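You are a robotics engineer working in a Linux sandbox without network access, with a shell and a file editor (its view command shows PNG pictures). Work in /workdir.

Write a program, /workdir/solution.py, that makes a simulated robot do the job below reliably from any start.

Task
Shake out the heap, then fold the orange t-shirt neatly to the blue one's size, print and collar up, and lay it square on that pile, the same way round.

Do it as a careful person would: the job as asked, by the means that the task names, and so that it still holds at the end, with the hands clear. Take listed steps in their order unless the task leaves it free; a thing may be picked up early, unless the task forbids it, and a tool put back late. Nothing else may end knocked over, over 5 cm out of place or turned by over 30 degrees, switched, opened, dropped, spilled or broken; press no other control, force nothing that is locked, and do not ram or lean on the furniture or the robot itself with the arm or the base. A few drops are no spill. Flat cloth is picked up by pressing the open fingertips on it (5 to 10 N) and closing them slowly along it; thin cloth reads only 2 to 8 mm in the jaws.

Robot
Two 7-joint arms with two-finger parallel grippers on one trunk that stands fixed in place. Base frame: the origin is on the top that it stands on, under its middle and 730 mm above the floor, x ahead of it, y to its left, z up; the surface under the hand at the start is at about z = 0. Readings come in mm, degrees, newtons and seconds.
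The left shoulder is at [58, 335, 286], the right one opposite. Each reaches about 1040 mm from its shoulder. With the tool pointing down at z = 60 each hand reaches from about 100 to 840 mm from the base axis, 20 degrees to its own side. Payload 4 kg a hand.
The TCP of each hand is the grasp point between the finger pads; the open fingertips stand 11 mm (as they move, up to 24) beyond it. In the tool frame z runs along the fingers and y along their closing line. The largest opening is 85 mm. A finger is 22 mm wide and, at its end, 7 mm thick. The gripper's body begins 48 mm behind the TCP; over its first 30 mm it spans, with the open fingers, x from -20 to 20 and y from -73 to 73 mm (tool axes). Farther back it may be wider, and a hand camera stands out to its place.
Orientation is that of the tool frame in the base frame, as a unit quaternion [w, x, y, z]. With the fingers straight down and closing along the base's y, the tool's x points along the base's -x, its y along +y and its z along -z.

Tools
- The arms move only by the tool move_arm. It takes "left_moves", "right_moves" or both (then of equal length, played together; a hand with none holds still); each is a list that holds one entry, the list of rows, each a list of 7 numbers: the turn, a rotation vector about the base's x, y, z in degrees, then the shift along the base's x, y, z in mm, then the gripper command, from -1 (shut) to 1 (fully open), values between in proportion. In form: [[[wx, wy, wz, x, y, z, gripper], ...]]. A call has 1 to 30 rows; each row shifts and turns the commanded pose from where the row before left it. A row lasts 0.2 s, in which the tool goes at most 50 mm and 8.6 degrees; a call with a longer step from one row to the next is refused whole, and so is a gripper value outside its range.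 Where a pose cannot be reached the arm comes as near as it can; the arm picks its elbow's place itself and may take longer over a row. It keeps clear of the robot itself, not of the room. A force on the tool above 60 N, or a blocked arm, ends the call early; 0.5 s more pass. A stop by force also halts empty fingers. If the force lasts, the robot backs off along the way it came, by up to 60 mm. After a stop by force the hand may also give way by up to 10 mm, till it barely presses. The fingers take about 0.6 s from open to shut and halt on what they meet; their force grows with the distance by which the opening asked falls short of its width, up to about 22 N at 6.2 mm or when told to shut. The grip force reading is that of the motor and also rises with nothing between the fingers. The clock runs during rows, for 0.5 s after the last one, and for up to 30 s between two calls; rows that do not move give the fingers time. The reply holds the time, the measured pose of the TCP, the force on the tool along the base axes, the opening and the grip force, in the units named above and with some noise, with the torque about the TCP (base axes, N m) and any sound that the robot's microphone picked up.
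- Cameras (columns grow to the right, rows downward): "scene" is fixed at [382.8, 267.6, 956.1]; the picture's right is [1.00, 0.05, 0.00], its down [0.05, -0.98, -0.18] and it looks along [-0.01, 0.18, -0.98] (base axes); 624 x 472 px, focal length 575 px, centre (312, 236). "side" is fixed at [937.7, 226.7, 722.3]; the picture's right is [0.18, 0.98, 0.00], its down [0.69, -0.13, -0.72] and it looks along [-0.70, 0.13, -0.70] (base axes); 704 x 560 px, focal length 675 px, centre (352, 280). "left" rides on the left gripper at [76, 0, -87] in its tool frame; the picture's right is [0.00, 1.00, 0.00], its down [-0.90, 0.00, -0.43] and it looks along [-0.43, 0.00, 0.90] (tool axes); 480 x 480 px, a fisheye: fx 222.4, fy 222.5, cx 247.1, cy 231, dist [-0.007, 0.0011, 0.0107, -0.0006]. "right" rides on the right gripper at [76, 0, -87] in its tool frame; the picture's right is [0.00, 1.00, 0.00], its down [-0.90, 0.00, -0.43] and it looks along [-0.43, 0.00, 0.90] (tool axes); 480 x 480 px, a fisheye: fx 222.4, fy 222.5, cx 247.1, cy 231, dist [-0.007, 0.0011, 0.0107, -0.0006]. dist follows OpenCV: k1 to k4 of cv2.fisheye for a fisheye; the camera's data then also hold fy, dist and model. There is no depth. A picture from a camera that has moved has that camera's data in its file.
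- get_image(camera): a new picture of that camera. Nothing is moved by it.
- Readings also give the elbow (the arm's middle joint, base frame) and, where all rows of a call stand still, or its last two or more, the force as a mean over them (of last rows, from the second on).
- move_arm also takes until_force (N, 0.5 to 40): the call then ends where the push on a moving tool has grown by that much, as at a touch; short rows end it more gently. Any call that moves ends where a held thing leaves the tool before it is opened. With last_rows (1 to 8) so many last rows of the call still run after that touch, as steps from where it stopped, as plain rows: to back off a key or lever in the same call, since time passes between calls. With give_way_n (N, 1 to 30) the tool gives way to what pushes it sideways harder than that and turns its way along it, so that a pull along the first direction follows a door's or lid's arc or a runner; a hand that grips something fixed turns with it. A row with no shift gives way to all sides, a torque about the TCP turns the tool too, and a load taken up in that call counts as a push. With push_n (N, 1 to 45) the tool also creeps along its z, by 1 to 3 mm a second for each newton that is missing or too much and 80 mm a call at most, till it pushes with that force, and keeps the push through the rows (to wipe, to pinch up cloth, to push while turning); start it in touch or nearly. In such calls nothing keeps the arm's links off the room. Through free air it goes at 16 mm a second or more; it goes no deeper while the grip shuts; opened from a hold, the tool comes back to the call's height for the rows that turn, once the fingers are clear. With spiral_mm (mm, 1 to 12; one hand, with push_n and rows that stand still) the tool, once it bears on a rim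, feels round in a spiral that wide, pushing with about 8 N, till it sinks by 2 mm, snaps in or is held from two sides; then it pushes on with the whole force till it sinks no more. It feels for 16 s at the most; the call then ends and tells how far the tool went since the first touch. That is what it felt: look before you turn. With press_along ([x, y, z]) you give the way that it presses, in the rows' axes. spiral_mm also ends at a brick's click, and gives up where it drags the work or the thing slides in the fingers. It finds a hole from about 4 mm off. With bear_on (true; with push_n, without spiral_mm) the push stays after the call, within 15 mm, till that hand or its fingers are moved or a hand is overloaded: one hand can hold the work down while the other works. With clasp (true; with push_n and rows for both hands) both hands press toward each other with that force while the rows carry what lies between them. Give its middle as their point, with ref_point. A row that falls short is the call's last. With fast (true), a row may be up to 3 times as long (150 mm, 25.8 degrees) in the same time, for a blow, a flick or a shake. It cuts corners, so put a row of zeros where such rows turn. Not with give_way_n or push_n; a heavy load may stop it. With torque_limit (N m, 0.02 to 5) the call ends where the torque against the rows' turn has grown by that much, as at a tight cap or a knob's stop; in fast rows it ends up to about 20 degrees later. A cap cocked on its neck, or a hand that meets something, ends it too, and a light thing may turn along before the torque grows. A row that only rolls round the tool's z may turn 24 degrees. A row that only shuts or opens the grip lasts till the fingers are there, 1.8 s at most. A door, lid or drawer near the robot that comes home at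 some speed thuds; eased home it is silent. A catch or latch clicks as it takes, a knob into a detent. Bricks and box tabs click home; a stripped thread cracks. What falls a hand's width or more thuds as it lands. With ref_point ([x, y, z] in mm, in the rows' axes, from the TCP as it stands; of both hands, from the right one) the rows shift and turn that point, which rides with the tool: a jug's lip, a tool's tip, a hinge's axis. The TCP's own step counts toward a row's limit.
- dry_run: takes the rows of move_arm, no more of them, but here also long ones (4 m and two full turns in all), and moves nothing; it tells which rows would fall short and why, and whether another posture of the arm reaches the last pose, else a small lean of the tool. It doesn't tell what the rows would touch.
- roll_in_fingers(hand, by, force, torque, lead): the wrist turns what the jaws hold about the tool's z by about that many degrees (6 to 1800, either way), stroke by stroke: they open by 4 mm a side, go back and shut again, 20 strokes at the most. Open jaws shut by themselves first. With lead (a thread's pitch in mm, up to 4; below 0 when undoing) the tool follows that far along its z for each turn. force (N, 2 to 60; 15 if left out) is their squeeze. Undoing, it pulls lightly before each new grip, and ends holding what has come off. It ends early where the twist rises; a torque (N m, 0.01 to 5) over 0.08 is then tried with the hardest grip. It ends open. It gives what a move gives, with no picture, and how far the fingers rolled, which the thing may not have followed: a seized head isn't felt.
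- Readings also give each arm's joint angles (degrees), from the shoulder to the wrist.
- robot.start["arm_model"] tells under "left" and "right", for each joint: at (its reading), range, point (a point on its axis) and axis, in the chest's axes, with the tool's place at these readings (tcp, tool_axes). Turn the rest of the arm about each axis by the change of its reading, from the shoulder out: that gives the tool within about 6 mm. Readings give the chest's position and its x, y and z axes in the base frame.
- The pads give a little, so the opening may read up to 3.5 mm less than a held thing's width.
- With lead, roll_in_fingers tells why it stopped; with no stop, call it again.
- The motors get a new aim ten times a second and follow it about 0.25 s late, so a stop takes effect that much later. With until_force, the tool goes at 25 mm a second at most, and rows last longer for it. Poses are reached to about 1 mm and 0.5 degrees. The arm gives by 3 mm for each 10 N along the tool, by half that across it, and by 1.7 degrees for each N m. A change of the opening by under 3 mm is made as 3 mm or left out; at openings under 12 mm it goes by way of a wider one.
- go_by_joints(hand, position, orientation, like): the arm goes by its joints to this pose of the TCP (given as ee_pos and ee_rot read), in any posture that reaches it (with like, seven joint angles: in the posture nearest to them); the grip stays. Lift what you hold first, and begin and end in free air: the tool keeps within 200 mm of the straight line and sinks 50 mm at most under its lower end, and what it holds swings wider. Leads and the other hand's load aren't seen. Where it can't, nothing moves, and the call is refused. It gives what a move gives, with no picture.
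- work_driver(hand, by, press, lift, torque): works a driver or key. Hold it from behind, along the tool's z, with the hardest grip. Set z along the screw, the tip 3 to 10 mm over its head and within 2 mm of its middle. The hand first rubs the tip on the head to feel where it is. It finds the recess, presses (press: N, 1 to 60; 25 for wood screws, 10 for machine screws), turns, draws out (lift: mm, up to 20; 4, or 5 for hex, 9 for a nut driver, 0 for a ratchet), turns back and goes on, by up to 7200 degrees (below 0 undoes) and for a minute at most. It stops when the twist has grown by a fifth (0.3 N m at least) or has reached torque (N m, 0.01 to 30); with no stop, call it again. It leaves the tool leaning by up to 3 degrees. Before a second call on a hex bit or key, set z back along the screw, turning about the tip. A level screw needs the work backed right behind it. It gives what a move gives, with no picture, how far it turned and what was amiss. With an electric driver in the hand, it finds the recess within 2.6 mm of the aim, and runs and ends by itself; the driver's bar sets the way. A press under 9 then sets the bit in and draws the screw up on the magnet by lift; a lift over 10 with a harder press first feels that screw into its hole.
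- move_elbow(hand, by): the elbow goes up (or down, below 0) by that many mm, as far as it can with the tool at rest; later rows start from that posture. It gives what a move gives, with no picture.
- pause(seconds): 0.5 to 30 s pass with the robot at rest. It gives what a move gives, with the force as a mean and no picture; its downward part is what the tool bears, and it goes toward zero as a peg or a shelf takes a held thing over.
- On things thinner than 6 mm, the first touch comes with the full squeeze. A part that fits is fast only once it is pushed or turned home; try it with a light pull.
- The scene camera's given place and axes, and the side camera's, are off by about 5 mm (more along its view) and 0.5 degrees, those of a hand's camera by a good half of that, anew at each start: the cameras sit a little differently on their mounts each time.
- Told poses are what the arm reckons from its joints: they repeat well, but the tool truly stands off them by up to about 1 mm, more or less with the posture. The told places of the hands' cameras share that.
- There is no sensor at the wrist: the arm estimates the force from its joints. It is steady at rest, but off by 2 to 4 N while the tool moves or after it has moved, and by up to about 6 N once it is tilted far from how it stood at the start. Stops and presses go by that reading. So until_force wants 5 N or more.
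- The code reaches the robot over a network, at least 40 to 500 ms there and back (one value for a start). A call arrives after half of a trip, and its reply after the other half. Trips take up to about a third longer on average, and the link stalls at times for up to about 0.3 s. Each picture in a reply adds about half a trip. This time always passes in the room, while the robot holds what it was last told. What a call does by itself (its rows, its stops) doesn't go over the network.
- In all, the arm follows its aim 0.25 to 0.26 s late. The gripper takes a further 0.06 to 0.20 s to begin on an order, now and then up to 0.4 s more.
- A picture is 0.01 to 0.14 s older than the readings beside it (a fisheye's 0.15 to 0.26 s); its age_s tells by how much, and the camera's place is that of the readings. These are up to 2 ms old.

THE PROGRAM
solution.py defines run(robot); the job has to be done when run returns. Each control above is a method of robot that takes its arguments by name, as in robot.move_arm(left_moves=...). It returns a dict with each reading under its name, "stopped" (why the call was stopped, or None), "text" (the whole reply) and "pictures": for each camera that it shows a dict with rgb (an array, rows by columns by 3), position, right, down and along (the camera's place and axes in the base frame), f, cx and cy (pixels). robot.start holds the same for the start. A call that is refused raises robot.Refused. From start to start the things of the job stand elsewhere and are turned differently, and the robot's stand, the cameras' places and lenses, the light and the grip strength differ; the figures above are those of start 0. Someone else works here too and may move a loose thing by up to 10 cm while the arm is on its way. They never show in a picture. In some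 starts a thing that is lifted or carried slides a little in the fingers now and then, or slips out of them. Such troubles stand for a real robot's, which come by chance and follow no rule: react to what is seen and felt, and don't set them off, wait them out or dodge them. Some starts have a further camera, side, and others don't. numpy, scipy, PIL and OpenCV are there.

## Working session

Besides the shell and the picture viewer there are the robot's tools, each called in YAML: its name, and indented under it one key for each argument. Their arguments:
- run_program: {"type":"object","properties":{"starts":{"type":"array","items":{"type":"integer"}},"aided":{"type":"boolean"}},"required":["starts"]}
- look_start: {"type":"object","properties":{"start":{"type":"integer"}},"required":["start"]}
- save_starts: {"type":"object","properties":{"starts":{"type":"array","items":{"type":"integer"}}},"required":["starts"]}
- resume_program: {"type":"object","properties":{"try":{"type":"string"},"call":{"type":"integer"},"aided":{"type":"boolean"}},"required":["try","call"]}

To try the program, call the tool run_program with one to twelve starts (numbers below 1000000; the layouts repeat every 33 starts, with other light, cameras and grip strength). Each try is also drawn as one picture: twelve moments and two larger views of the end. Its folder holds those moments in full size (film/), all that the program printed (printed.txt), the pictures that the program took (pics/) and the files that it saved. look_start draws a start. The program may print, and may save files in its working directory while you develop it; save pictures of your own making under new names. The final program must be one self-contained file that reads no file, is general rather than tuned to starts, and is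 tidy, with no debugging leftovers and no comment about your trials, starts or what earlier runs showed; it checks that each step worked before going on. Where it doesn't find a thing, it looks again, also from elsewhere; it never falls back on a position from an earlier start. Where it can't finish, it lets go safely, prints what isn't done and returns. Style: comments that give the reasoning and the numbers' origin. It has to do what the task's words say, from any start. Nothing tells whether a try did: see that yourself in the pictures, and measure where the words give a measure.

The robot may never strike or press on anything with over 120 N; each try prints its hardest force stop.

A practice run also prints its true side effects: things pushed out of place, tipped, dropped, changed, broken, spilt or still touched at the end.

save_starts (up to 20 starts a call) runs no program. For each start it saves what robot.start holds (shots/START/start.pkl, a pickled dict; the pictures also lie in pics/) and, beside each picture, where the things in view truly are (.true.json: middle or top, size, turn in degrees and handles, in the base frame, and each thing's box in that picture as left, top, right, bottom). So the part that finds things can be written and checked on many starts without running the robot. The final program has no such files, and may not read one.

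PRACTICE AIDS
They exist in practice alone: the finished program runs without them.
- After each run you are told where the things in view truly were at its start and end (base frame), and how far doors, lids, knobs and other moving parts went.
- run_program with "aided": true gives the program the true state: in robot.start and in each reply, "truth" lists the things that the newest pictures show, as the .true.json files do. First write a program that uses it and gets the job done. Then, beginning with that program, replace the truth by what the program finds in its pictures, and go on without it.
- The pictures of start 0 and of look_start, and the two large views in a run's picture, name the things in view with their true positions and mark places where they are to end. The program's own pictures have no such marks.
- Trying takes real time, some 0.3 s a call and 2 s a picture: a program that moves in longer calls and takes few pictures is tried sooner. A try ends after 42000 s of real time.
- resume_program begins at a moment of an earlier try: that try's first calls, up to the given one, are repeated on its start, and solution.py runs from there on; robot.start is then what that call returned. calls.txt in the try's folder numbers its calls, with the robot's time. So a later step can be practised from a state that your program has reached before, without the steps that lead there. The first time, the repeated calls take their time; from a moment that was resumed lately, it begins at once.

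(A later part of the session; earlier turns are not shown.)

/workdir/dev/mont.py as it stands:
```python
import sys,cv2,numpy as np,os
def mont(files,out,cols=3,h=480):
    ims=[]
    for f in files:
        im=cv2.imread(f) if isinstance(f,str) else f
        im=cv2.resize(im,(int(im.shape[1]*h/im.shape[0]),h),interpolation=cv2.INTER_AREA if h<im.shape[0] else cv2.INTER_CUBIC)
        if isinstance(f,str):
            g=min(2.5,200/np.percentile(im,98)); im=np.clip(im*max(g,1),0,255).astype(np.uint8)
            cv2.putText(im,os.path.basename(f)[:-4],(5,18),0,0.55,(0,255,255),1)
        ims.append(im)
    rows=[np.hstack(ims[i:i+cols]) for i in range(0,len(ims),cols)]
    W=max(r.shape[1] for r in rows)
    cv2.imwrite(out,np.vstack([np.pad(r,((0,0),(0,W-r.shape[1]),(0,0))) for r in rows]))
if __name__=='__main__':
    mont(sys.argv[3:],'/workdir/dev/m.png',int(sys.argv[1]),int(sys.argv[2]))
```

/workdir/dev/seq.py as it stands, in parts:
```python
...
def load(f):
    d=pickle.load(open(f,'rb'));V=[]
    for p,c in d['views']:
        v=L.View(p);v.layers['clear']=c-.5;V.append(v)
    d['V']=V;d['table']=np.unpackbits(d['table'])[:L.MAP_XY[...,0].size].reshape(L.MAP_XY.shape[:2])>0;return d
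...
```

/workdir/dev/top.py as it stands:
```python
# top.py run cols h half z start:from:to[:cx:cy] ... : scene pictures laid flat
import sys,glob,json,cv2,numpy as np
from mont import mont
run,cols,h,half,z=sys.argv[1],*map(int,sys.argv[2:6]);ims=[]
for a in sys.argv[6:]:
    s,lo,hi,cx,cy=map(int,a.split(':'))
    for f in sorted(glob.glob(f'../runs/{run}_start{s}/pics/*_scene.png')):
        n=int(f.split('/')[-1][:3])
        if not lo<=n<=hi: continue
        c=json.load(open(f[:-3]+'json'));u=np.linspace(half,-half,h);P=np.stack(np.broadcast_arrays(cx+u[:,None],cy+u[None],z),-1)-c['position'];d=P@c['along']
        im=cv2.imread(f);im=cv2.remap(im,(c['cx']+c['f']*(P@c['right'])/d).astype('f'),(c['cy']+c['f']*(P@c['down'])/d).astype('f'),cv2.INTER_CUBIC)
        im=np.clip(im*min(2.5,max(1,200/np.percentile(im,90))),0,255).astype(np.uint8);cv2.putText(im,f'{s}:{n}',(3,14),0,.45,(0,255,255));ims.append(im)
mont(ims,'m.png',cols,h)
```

View /workdir/dev/m.png

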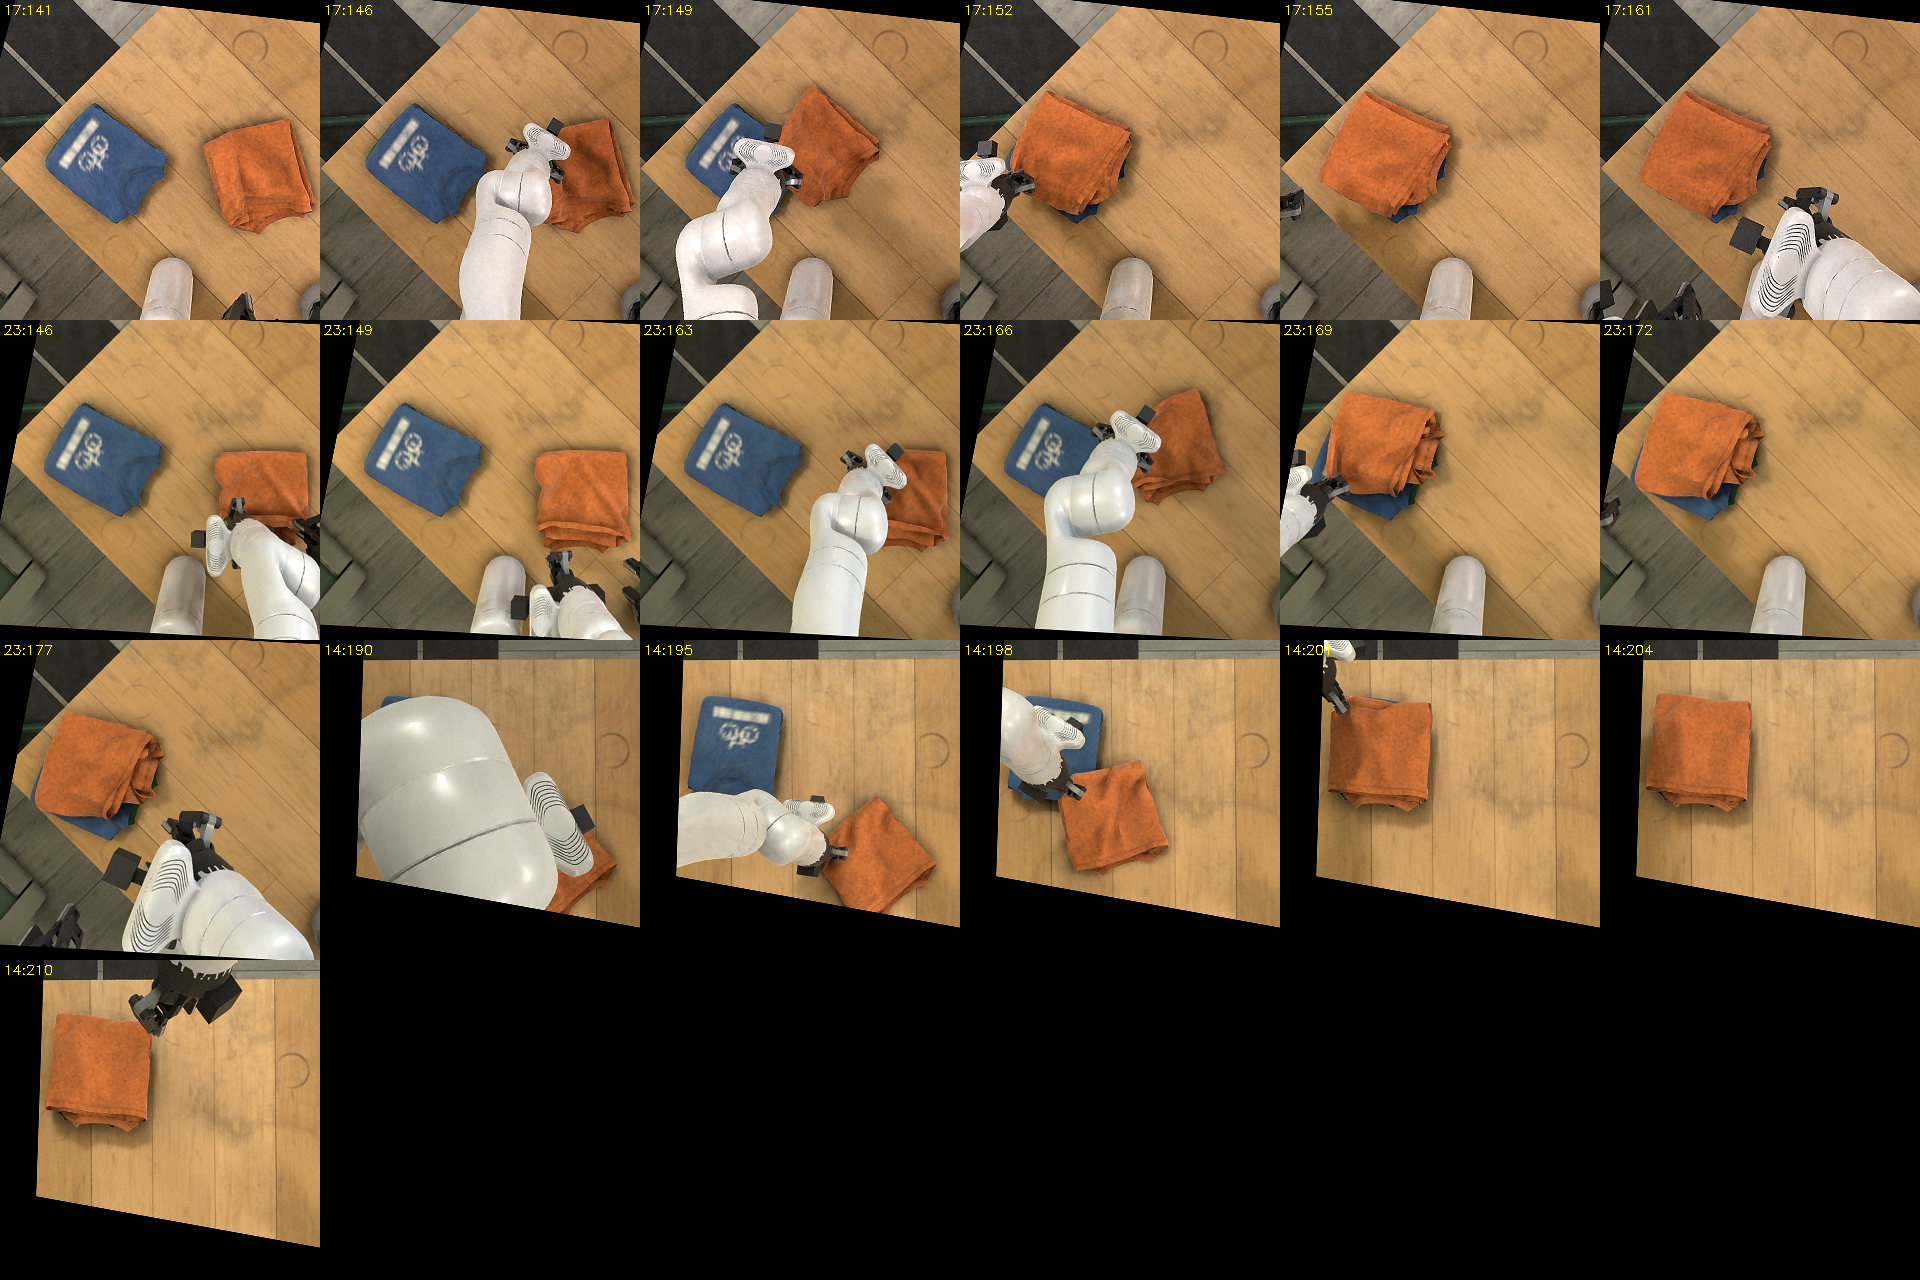

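```bash
cd /workdir/dev; sed -n 128,129p ../runs/008_start17/calls.txt | cut -c1-300; python3 - <<'E'
import glob,pickle
for s in(14,16,17,19,21,23):
    last=None;o=[]
    for f in sorted(glob.glob(f'../runs/008_start{s}/look_*.pkl')):
        B=pickle.load(open(f,'rb'))['B']
        if B and (B['centre'][:2],B['yaw'])!=last: last=(B['centre'][:2],B['yaw']);o.append('%s %d,%d,%d'%(f[-7:-4],*last[0],last[1]))
    print(s,o)
E
for s in 14 23 19; do grep "do_tow\.\(pinch\|carry\)\|^tow\|^box" ../runs/008_start$s/log.txt | cut -c1-150 | sed 's/real [0-9]* //; s/F\[[^]]*\]//g'|tail -n +3 | head -17; echo; done; python3 top.py 008 6 320 330 30 19:190:225:600:-80
```

```text
128 264.6 s move_arm
129 264.9 s get_image
14 ['002 498,231,81', '041 498,232,80']
16 ['002 582,212,76', '028 588,215,75']
17 ['002 316,461,142', '170 315,464,142']
19 ['002 673,-215,42', '161 676,-215,42', '175 689,-178,6', '194 700,-207,2']
21 ['002 569,221,94', '138 574,227,93']
23 ['002 325,499,150', '148 314,529,155']
box 119 [499,232] -9 [201,214] out 4 full 0.96
box 130 [501,235] -8 [200,211] out 3 full 0.96
tow L by [-37,-257] turn 0 lean 0 cost 0.0
135 do_tow.pinch [9] t 276.7 | [494,177] z74.3  w7.6 | [400,-490] z384.2  w45.2 
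138 do_tow.carry [10] t 280.2 | [475,58] z78.5  w7.2 | [400,-490] z384.1  w45.2 
141 do_tow.carry [9] t 283.5 | [457,-71] z44.7  w7.2 | [400,-490] z384.2  w45.2 
box 149 [466,-9] -7 [204,210] out 4 full 0.96
box 164 [268,-54] -141 [201,214] out 4 full 0.96
tow FL by [235,286] turn -48 lean 0 cost 0.5
169 do_tow.pinch [9] t 326.6 | [282,49] z30.5  w6.8 | [400,-491] z384.4  w45.2 
172 do_tow.carry [15] t 331.1 | [407,196] z104.7  w6.5 | [400,-491] z384.4  w45.2 
175 do_tow.carry [12] t 335.1 | [582,288] z84.3  w6.1 | [400,-491] z384.4  w45.2 
box 184 [493,220] 174 [201,214] out 6 full 0.96

tow FL by [92,337] turn 59 lean 0 cost 2.7
134 do_tow.pinch [9] t 269.9 | [303,234] z30.0  w8.8 | [401,-490] z383.1  w45.6 
137 do_tow.carry [13] t 273.7 | [386,357] z90.4  w8.5 | [401,-490] z383.1  w45.6 
140 do_tow.carry [15] t 277.8 | [298,590] z85.8  w8.1 | [401,-490] z383.1  w45.6 
box 148 [352,503] -95 [183,229] out 16 full 0.93
box 159 [337,499] -101 [190,224] out 18 full 0.92
tow NR by [161,-288] turn 0 lean 0 cost 0.0
169 do_tow.pinch [10] t 315.4 | [387,410] z64.9  w2.3 | [400,-490] z383.2  w45.6 
172 do_tow.carry [12] t 318.9 | [464,271] z75.2  w2.3 | [400,-490] z383.2  w45.6 
175 do_tow.carry [12] t 323.2 | [546,127] z43.3  w2.3 | [400,-490] z383.2  w45.6 
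box 184 [441,281] -61 [161,371] out 28 full 0.90
box 200 [541,197] -165 [164,345] out 31 full 0.89
tow L by [-230,329] turn 51 lean 0 cost 14.5
205 do_tow.pinch [9] t 370.0 | [532,234] z27.6  w3.6 | [400,-489] z384.8  w45.6 
208 do_tow.carry [19] t 374.9 | [442,420] z165.5  w3.6 | [400,-489] z384.8  w45.6 
211 do_tow.carry [14] t 379.0 | [282,539] z86.3  w3.6 | [400,-489] z384.8  w45.6 
box 219 [396,471] 156 [137,278] out 63 full 1.06

box 108 [377,1] -179 [177,219] out 5 full 0.96
box 128 [670,-217] 128 [178,211] out 4 full 0.97
box 140 [670,-213] 128 [178,210] out 4 full 0.96
tow R by [-205,-160] turn 0 lean 0 cost 0.0
147 do_tow.pinch [9] t 264.1 | [628,-240] z74.2  w8.0 | [400,-490] z384.4  w45.2 
150 do_tow.carry [10] t 266.9 | [542,-303] z75.9  w7.6 | [400,-490] z384.3  w45.2 
153 do_tow.carry [9] t 270.2 | [430,-390] z42.3  w7.6 | [400,-490] z384.3  w45.2 
box 161 [460,-374] 133 [178,220] out 4 full 0.95
box 175 [520,64] -160 [177,202] out 11 full 0.98
tow FR by [155,-276] turn -68 lean 0 cost 28.9
180 do_tow.pinch [9] t 303.8 | [399,490] z383.8  w44.8 | [605,32] z31.7  w8.7 
183 do_tow.carry [15] t 307.5 | [399,490] z383.8  w44.8 | [688,-123] z93.0  w8.4 
186 do_tow.carry [12] t 310.8 | [399,490] z383.7  w44.8 | [676,-296] z88.4  w8.4 
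box 194 [682,-204] 121 [182,225] out 6 full 0.92
```

View /workdir/dev/m.png

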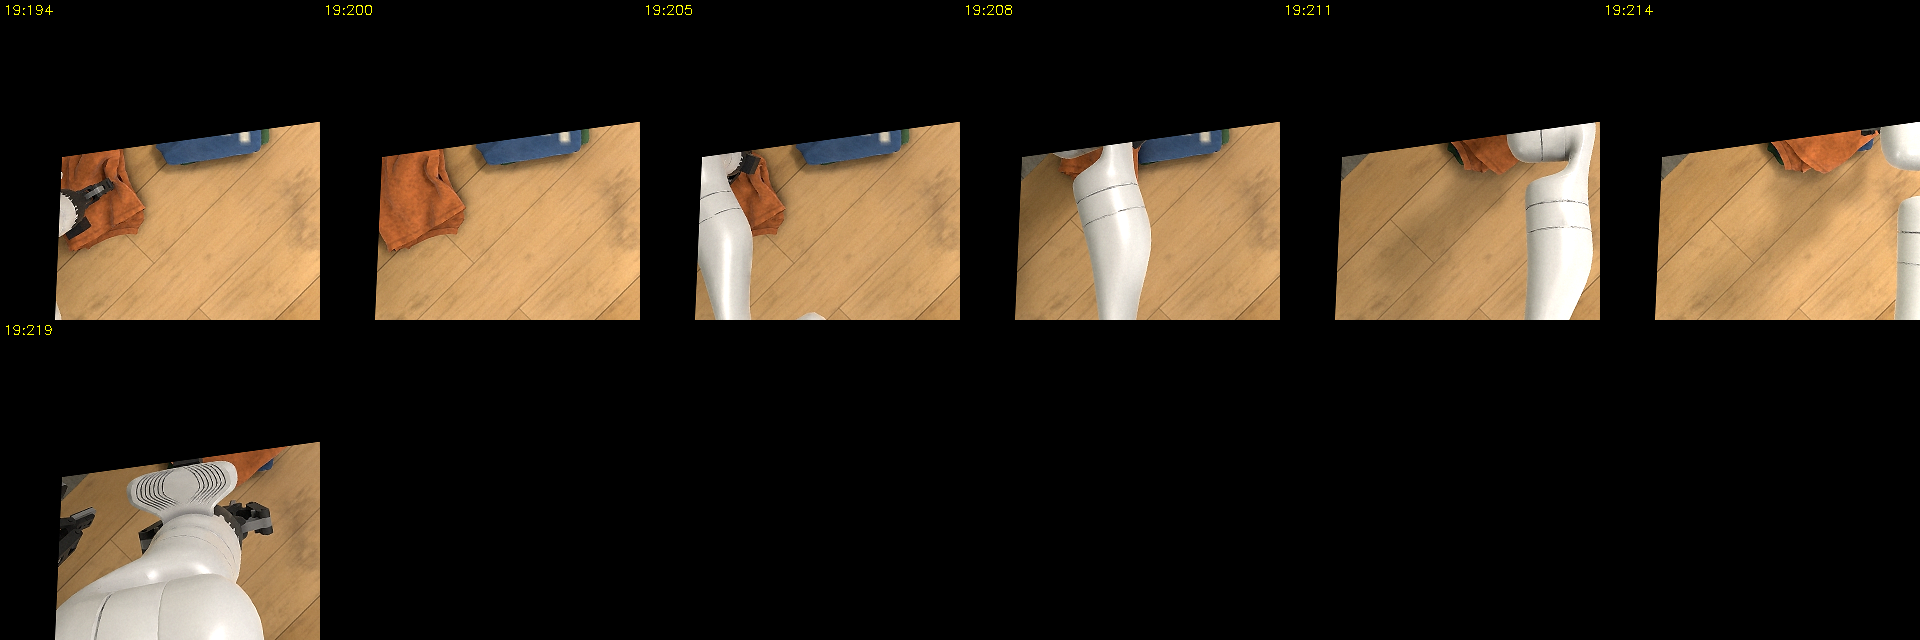

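```bash
cd /workdir; cat build.sh; wc -l src/*.py dev/exp.py dev/tail.py dev/mock.py; cat src/a_geometry.py src/b_vision.py
```

```text
cd /workdir; cat src/[a-f]_*.py > dev/lib.py
if [ "$1" = final ]; then cp dev/lib.py solution.py; else cat dev/lib.py dev/exp.py dev/tail.py dev/variants.py > solution.py; fi
  158 src/a_geometry.py
  201 src/b_vision.py
  346 src/c_arms.py
  153 src/d_scene.py
  140 src/e_tracks.py
  351 src/f_job.py
   91 dev/exp.py
   80 dev/tail.py
   99 dev/mock.py
 1619 total
"""Shake out a t-shirt, fold it to the size of the folded ones and lay it on their pile.

The shirt is only ever gripped while it lies on the table, and each step is
chosen from what the two hand cameras see there:

  heap             lift it by a tip, shake it and trail it out: its far end is a corner
  two far corners  stretch it between the hands, shake it, lay it down: the hem lies open
  hem              take both its corners and lay the shirt flat, print down
  flat shirt       fold both sides in, then the hem up
  packet           take it by the fold and lay it on the pile, which turns the print up

Lengths are in mm, angles in degrees and forces in N, all in the base frame.
"""
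import contextlib
import itertools

import cv2
import numpy as np
from scipy import ndimage
from scipy.spatial import cKDTree
from scipy.spatial.transform import Rotation

HANDS = ("left", "right")


class Setback(Exception):
    """A step did not work; the hands let go and the job goes on from what is seen."""


class NoRoom(Setback):
    """The arms have no safe way to make a step; nothing has moved."""


class Stuck(Exception):
    """The job cannot be finished."""


# ---------------------------------------------------------------- plane geometry

def length(v):
    return np.linalg.norm(v, axis=-1)


def unit(v):
    return v / (length(v)[..., None] + 1e-9)


def dot(a, b):
    return np.sum(a * b, axis=-1)


def bearing(v):
    return np.degrees(np.arctan2(v[..., 1], v[..., 0]))


def toward(angle):
    return np.stack([np.cos(np.radians(angle)), np.sin(np.radians(angle))], -1)


def right_of(v):
    return np.stack([v[..., 1], -v[..., 0]], -1)


def wrap(angle, period=360):
    return (angle + period / 2) % period - period / 2


def placed(points, origin, axis):
    """Points given as (across, along) in a frame at origin whose 'along' is axis."""
    points = np.asarray(points, float)
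    return origin + points[..., :1] * right_of(axis) + points[..., 1:] * axis


def local(points, origin, axis):
    """The inverse of placed()."""
    return np.stack([dot(points - origin, right_of(axis)), dot(points - origin, axis)], -1)


def resampled(polygon, step):
    """Evenly spaced points along a closed polygon."""
    ring = np.vstack([polygon, polygon[:1]]).astype(float)
    way = np.r_[0, np.cumsum(length(np.diff(ring, axis=0)))]
    at = np.arange(0, way[-1], step)
    return np.column_stack([np.interp(at, way, ring[:, k]) for k in (0, 1)])


def covering(polygon, step=50):
    """Points on and in a polygon."""
    polygon = np.asarray(polygon, np.float32)
    grid = itertools.product(*(np.arange(low, high, step, dtype=float) for low, high in zip(polygon.min(0), polygon.max(0))))
    return np.vstack([polygon, resampled(polygon, step), *(p for p in grid if cv2.pointPolygonTest(polygon, p, False) > 0)])


def excess(value, limit, scale):
    """A cost that is zero up to the limit and 1 at one scale beyond it."""
    return (np.maximum(value - limit, 0) / scale) ** 2


# ---------------------------------------------------------------- maps of the table

# Maps cover what the arms reach, in cells of about one hand camera pixel.
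CELL = 2.0
MAP_CORNER = np.array([-200.0, -950.0])
MAP_XY = MAP_CORNER + CELL * np.stack(np.meshgrid(np.arange(620), np.arange(950)), -1)


def lookup(grid, points):
    cells = np.rint((points - MAP_CORNER) / CELL).astype(int)
    return grid[cells[..., 1].clip(0, grid.shape[0] - 1), cells[..., 0].clip(0, grid.shape[1] - 1)]


def filled(polygon):
    mask = np.zeros(MAP_XY.shape[:2], np.uint8)
    cv2.fillPoly(mask, [np.rint((polygon - MAP_CORNER) / CELL).astype(np.int32)], 1)
    return mask > 0


def depth_inside(mask):
    """Distance from the mask's border, negative outside it."""
    inner, outer = (cv2.distanceTransform(m.astype(np.uint8), cv2.DIST_L2, 5) for m in (mask, ~mask))
    return CELL * np.clip(np.where(mask, inner - 0.5, 0.5 - outer), -1000, 1000)


def disc(diameter):
    cells = int(diameter / CELL) | 1
    return cv2.getStructuringElement(cv2.MORPH_ELLIPSE, (cells, cells))


def opened(mask, diameter):
    return cv2.morphologyEx(mask.astype(np.uint8), cv2.MORPH_OPEN, disc(diameter)) > 0


def closed(mask, diameter):
    return cv2.morphologyEx(mask.astype(np.uint8), cv2.MORPH_CLOSE, disc(diameter)) > 0


def area(mask):
    return mask.sum() * CELL ** 2


def main_patch(mask, within):
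    """The connected patch that covers most of 'within', with its holes filled."""
    labels, _ = ndimage.label(mask)
    counts = np.bincount(labels[within & mask], minlength=1)
    if not counts.any():
        return np.zeros_like(mask)
    return ndimage.binary_fill_holes(labels == counts.argmax())


def outline(mask):
    rings, _ = cv2.findContours(mask.astype(np.uint8), cv2.RETR_EXTERNAL, cv2.CHAIN_APPROX_NONE)
    return MAP_CORNER + CELL * max(rings, key=cv2.contourArea)[:, 0]


def hull(points):
    return cv2.convexHull(points.astype(np.float32))[:, 0].astype(float)


# ---------------------------------------------------------------- seeing

class View:
    """A hand camera's picture, sorted by colour and laid onto level planes."""

    def __init__(self, picture, obstacles=()):
        self.camera, self.pixels = picture, {}
        rgb = cv2.GaussianBlur(np.asarray(picture["rgb"], np.float32), (0, 0), 0.8) + 3
        # Colour ratios don't change with shade; taken against the wood's, nor with the light.
        red = np.log(rgb[..., 0] / rgb[..., 1])
        warm = np.log(rgb[..., 0] / rgb[..., 2])
        rows, columns = np.indices(red.shape)
        # The lens's circle, without the part that shows the hand's own fingers.
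        clear = np.hypot(columns - picture["cx"], rows - picture["cy"]) < 1.06 * picture["f"]
        clear &= rows - picture["cy"] < np.where(np.abs(columns - picture["cx"]) < 125, 15, 60)
        clear = clear.astype(np.uint8)
        for *centre, radius in obstacles:
            rim, ahead = self.project(centre + radius * unit(np.array(list(itertools.product((-1, 0, 1), repeat=3)))))
            if ahead.any():
                cv2.fillConvexPoly(clear, np.rint(hull(rim)).astype(np.int32), 0)
        woody = (clear > 0) & (red > 0.12) & (red < 0.46) & (warm - red > 0.24)
        wood_red, wood_warm = (np.median(red[woody]), np.median(warm[woody])) if woody.sum() > 2000 else (0.28, 0.75)
        red, warm = red - wood_red, warm - wood_warm
        # Against the wood the shirt is 0.35 redder, the floor 0.5 and the blue shirt 1.2 colder.
        # In blue light the ironing board's cover is over twice as bright, the floor about as bright.
        pale = np.log(rgb[..., 2] / np.median(rgb[woody if woody.any() else ~woody, 2])) - 0.5
        self.layers = {"clear": clear - 0.5, "pale": pale, "orange": red - 0.17, "blue": -0.68 - warm,
                       "wood": np.minimum(0.11 - np.abs(red - 0.02), 0.24 - np.abs(warm))}

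    def project(self, points):
        """Pixels of points in the fisheye picture, and whether they lie in its field."""
        camera = self.camera
        ray = points - np.asarray(camera["position"])
        x, y, z = (ray @ np.asarray(camera[axis]) for axis in ("right", "down", "along"))
        off_axis = np.hypot(x, y) + 1e-9
        angle = np.arctan2(off_axis, z)
        scale = angle * np.polyval([*camera["dist"][::-1], 1], np.minimum(angle, 1.3) ** 2) / off_axis
        return np.stack([camera["cx"] + camera["f"] * scale * x, camera["cy"] + camera["fy"] * scale * y], -1), angle < 1.3

    def laid(self, z, *images):
        if z not in self.pixels:
            self.pixels[z] = self.project(np.dstack([MAP_XY, np.full(MAP_XY.shape[:2], z)]))[0].astype(np.float32)
        return [cv2.remap(image.astype(np.float32), self.pixels[z], None, cv2.INTER_LINEAR, borderValue=-1)
                for image in images]

    def shows(self, colour, z):
        """Maps of where the plane at height z has that colour, and of where it is seen at all."""
        score, clear = self.laid(z, self.layers[colour], self.layers["clear"])
        return (score > 0) & (clear > 0), clear > 0


def agreed(views, colour, z, within):
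    """The patch of that colour at height z on which the views agree.

    Their borders are averaged where they differ by no more than the cameras'
    mounting error (4 mm each). A larger difference is the parallax of something
    higher, and there the innermost border is the true one.
    """
    depths = []
    for view in views:
        mask, seen = view.shows(colour, z)
        patch = closed(main_patch(closed(opened(mask, 6), 10), within), 26)
        patch = ndimage.binary_fill_holes(patch)
        depth = np.where(patch, depth_inside(patch | ~seen), depth_inside(patch))
        depths.append(np.ma.array(depth, mask=~(seen | patch)))
    depths = np.ma.stack(depths)
    return main_patch(np.minimum(depths.mean(0), depths.min(0) + 4).filled(-1) > 0, within)


def print_on(views, colour, z, patch):
    """The print is what lacks the cloth's colour well inside its outline."""
    inner = depth_inside(patch) > 14
    return max((inner & seen & ~mask for mask, seen in (view.shows(colour, z) for view in views)), key=area)


def seen_whole(views, z, patch):
    seen = np.any([view.shows("clear", z)[1] for view in views], 0)
    return (lookup(depth_inside(seen), outline(patch)) > 5).mean() > 0.95


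class Box:
    """The rectangle of a folded shirt; its axis points from the fold to the collar."""

    def __init__(self, mask, collar_way):
        self.mask = mask
        rim = outline(mask)
        sides = toward(cv2.minAreaRect(rim.astype(np.float32))[2] + np.arange(0, 360, 90))
        self.axis = sides[np.argmax(sides @ collar_way)]
        self.centre = MAP_XY[mask].mean(0)
        # The two long sides give the direction better than the rounded corners do.
        for _ in range(3):
            s, t = local(rim, self.centre, self.axis).T
            middle = np.abs(t) < 0.32 * np.ptp(t)
            (slope_a, left), (slope_b, right) = (np.polyfit(t[middle & side], s[middle & side], 1) for side in (s < 0, s > 0))
            fold = np.median(t[(t < 0) & (np.abs(s) < 0.4 * (right - left))])
            collar = np.percentile(t, 97)
            self.centre = placed([(left + right) / 2, (fold + collar) / 2], self.centre, self.axis)
            self.axis = unit(placed([(slope_a + slope_b) / 2, 1], 0, self.axis))
        self.size = np.array([right - left, collar - fold]) + CELL
        self.sticks_out = (np.abs(local(rim, self.centre, self.axis)) - self.size / 2).max()
        self.fullness = area(mask) / self.size.prod()

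    def point(self, across, along):
        """A point in shares of the size, from -0.5 to 0.5."""
        return placed(self.size * (across, along), self.centre, self.axis)

    def corners(self):
        return np.array([self.point(*share) for share in ((-.5, -.5), (.5, -.5), (.5, .5), (-.5, .5))])


# The pile is two folded shirts of 21 mm each.
PILE_TOP = 42.0


def find_folded(views, colour, z, mask):
    """A folded shirt that shows its print, which lies in the half away from the collar."""
    if area(mask) < 150 ** 2 or not seen_whole(views, z, mask):
        return None
    convex = filled(hull(outline(mask)))
    marks = print_on(views, colour, z, convex)
    if not 500 < area(marks) < 12000:  # the whole print covers about 6000 mm2
        return None
    box = Box(convex, unit(MAP_XY[convex].mean(0) - MAP_XY[marks].mean(0)))
    return box if 0.85 < box.fullness < 1.1 else None


# Half the outline of the shirt lying flat, as (across, along) from the middle of its hem,
# measured in the hand cameras' pictures.
HEM_CORNER, ARMPIT, CUFF_LOW, CUFF_TOP = (158, 0), (158, 250), (205, 250), (246, 330)
SHOULDER, COLLAR_END, NAPE = (155, 386), (50, 433), (0, 424)
HALF_SHIRT = np.array([HEM_CORNER, ARMPIT, CUFF_LOW, CUFF_TOP, SHOULDER, COLLAR_END], float)
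SHIRT = np.vstack([HALF_SHIRT, [NAPE], HALF_SHIRT[::-1] * (-1, 1)])
SHIRT_RIM = resampled(SHIRT, 8)
ON_BODY = np.abs(SHIRT_RIM[:, 0]) <= ARMPIT[0]
SHIRT_LENGTH = COLLAR_END[1]


def matched(origin, axis, tree, weights=1.0, rounds=15):
    """Move the shirt's outline rigidly onto the nearest points of a seen outline."""
    for reach in np.geomspace(40, 8, rounds):
        distance, nearest = tree.query(placed(SHIRT_RIM, origin, axis))
        trust = weights / (1 + (distance / reach) ** 2)
        model_mean, seen_mean = (np.average(p, 0, trust) for p in (SHIRT_RIM, tree.data[nearest]))
        model, seen = SHIRT_RIM - model_mean, tree.data[nearest] - seen_mean
        axis = unit(trust @ (model[:, 1:] * seen - model[:, :1] * right_of(seen)))
        origin = seen_mean - placed(model_mean, 0, axis)
    return origin, axis


class Cloth:
    """What is seen of the orange shirt."""

    def __init__(self, views, mask, z):
        self.mask = mask
        self.rim = resampled(outline(mask), 3)
        self.tree = cKDTree(self.rim)
        self.depth = depth_inside(mask)
        self.centre = MAP_XY[mask].mean(0)
        self.print_up = area(print_on(views, "orange", z, mask)) > 300
        middle = SHIRT_RIM.mean(0)
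        fits = [matched(self.centre - placed(middle, 0, axis), axis, self.tree) for axis in toward(np.arange(0, 360, 30))]
        shapes = [filled(placed(SHIRT, *fit)) for fit in fits]
        overlaps = [(shape & mask).sum() / (shape | mask).sum() for shape in shapes]
        self.overlap = max(overlaps)
        self.origin, self.axis = matched(*fits[np.argmax(overlaps)], self.tree, ON_BODY)

    def flat(self):
        """The body lies open. A cuff may be turned over, as long as it stays outside the side fold."""
        missing = -lookup(self.depth, placed(SHIRT_RIM[ON_BODY], self.origin, self.axis))
        across = local(self.rim, self.origin, self.axis)[:, 0]
        return (self.overlap > 0.85 and missing.max() < 22 and missing.mean() < 8
                and min(across.max(), -across.min()) > ARMPIT[0] + 20)

    def tips(self):
        """Corners of the outline, their outward directions and the share of cloth round them."""
        corners = cv2.approxPolyDP(hull(self.rim).astype(np.float32), 6, True)[:, 0].astype(float)
        cells = MAP_XY[self.mask]
        near = [cells[length(cells - corner) < 45] for corner in corners]
        outward = unit(corners - [part.mean(0) for part in near])
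        bluntness = np.array([len(part) for part in near]) * CELL ** 2 / (np.pi * 45 ** 2)
        return corners, outward, bluntness

    def hems(self):
        """Straight edges of the hem's length between two square corners, as (corners, inward)."""
        if self.flat():
            return [(placed([HEM_CORNER, np.negative(HEM_CORNER)], self.origin, self.axis), self.axis)]
        corners, _, _ = self.tips()
        found = []
        for a, b in itertools.permutations(corners, 2):
            half, middle, inward = length(b - a) / 2, (a + b) / 2, -right_of(unit(b - a))
            if not (0.83 < half / HEM_CORNER[0] < 1.03 and lookup(self.depth, middle + 40 * inward) > 15
                    and ((self.rim - middle) @ inward).max() > ARMPIT[1]):
                continue
            edge = [(s, 0) for s in np.linspace(-half, half, 12)]
            sides = [(s, t) for s in (-half, half) for t in (15, 30, 45, 60, 75, 90)]
            error = np.sqrt(np.mean(lookup(self.depth, placed(edge + sides, middle, inward)) ** 2))
            if error < 17:
                found.append((error, np.array([a, b]), inward))
        return [hem[1:] for hem in sorted(found, key=lambda hem: hem[0])]
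```

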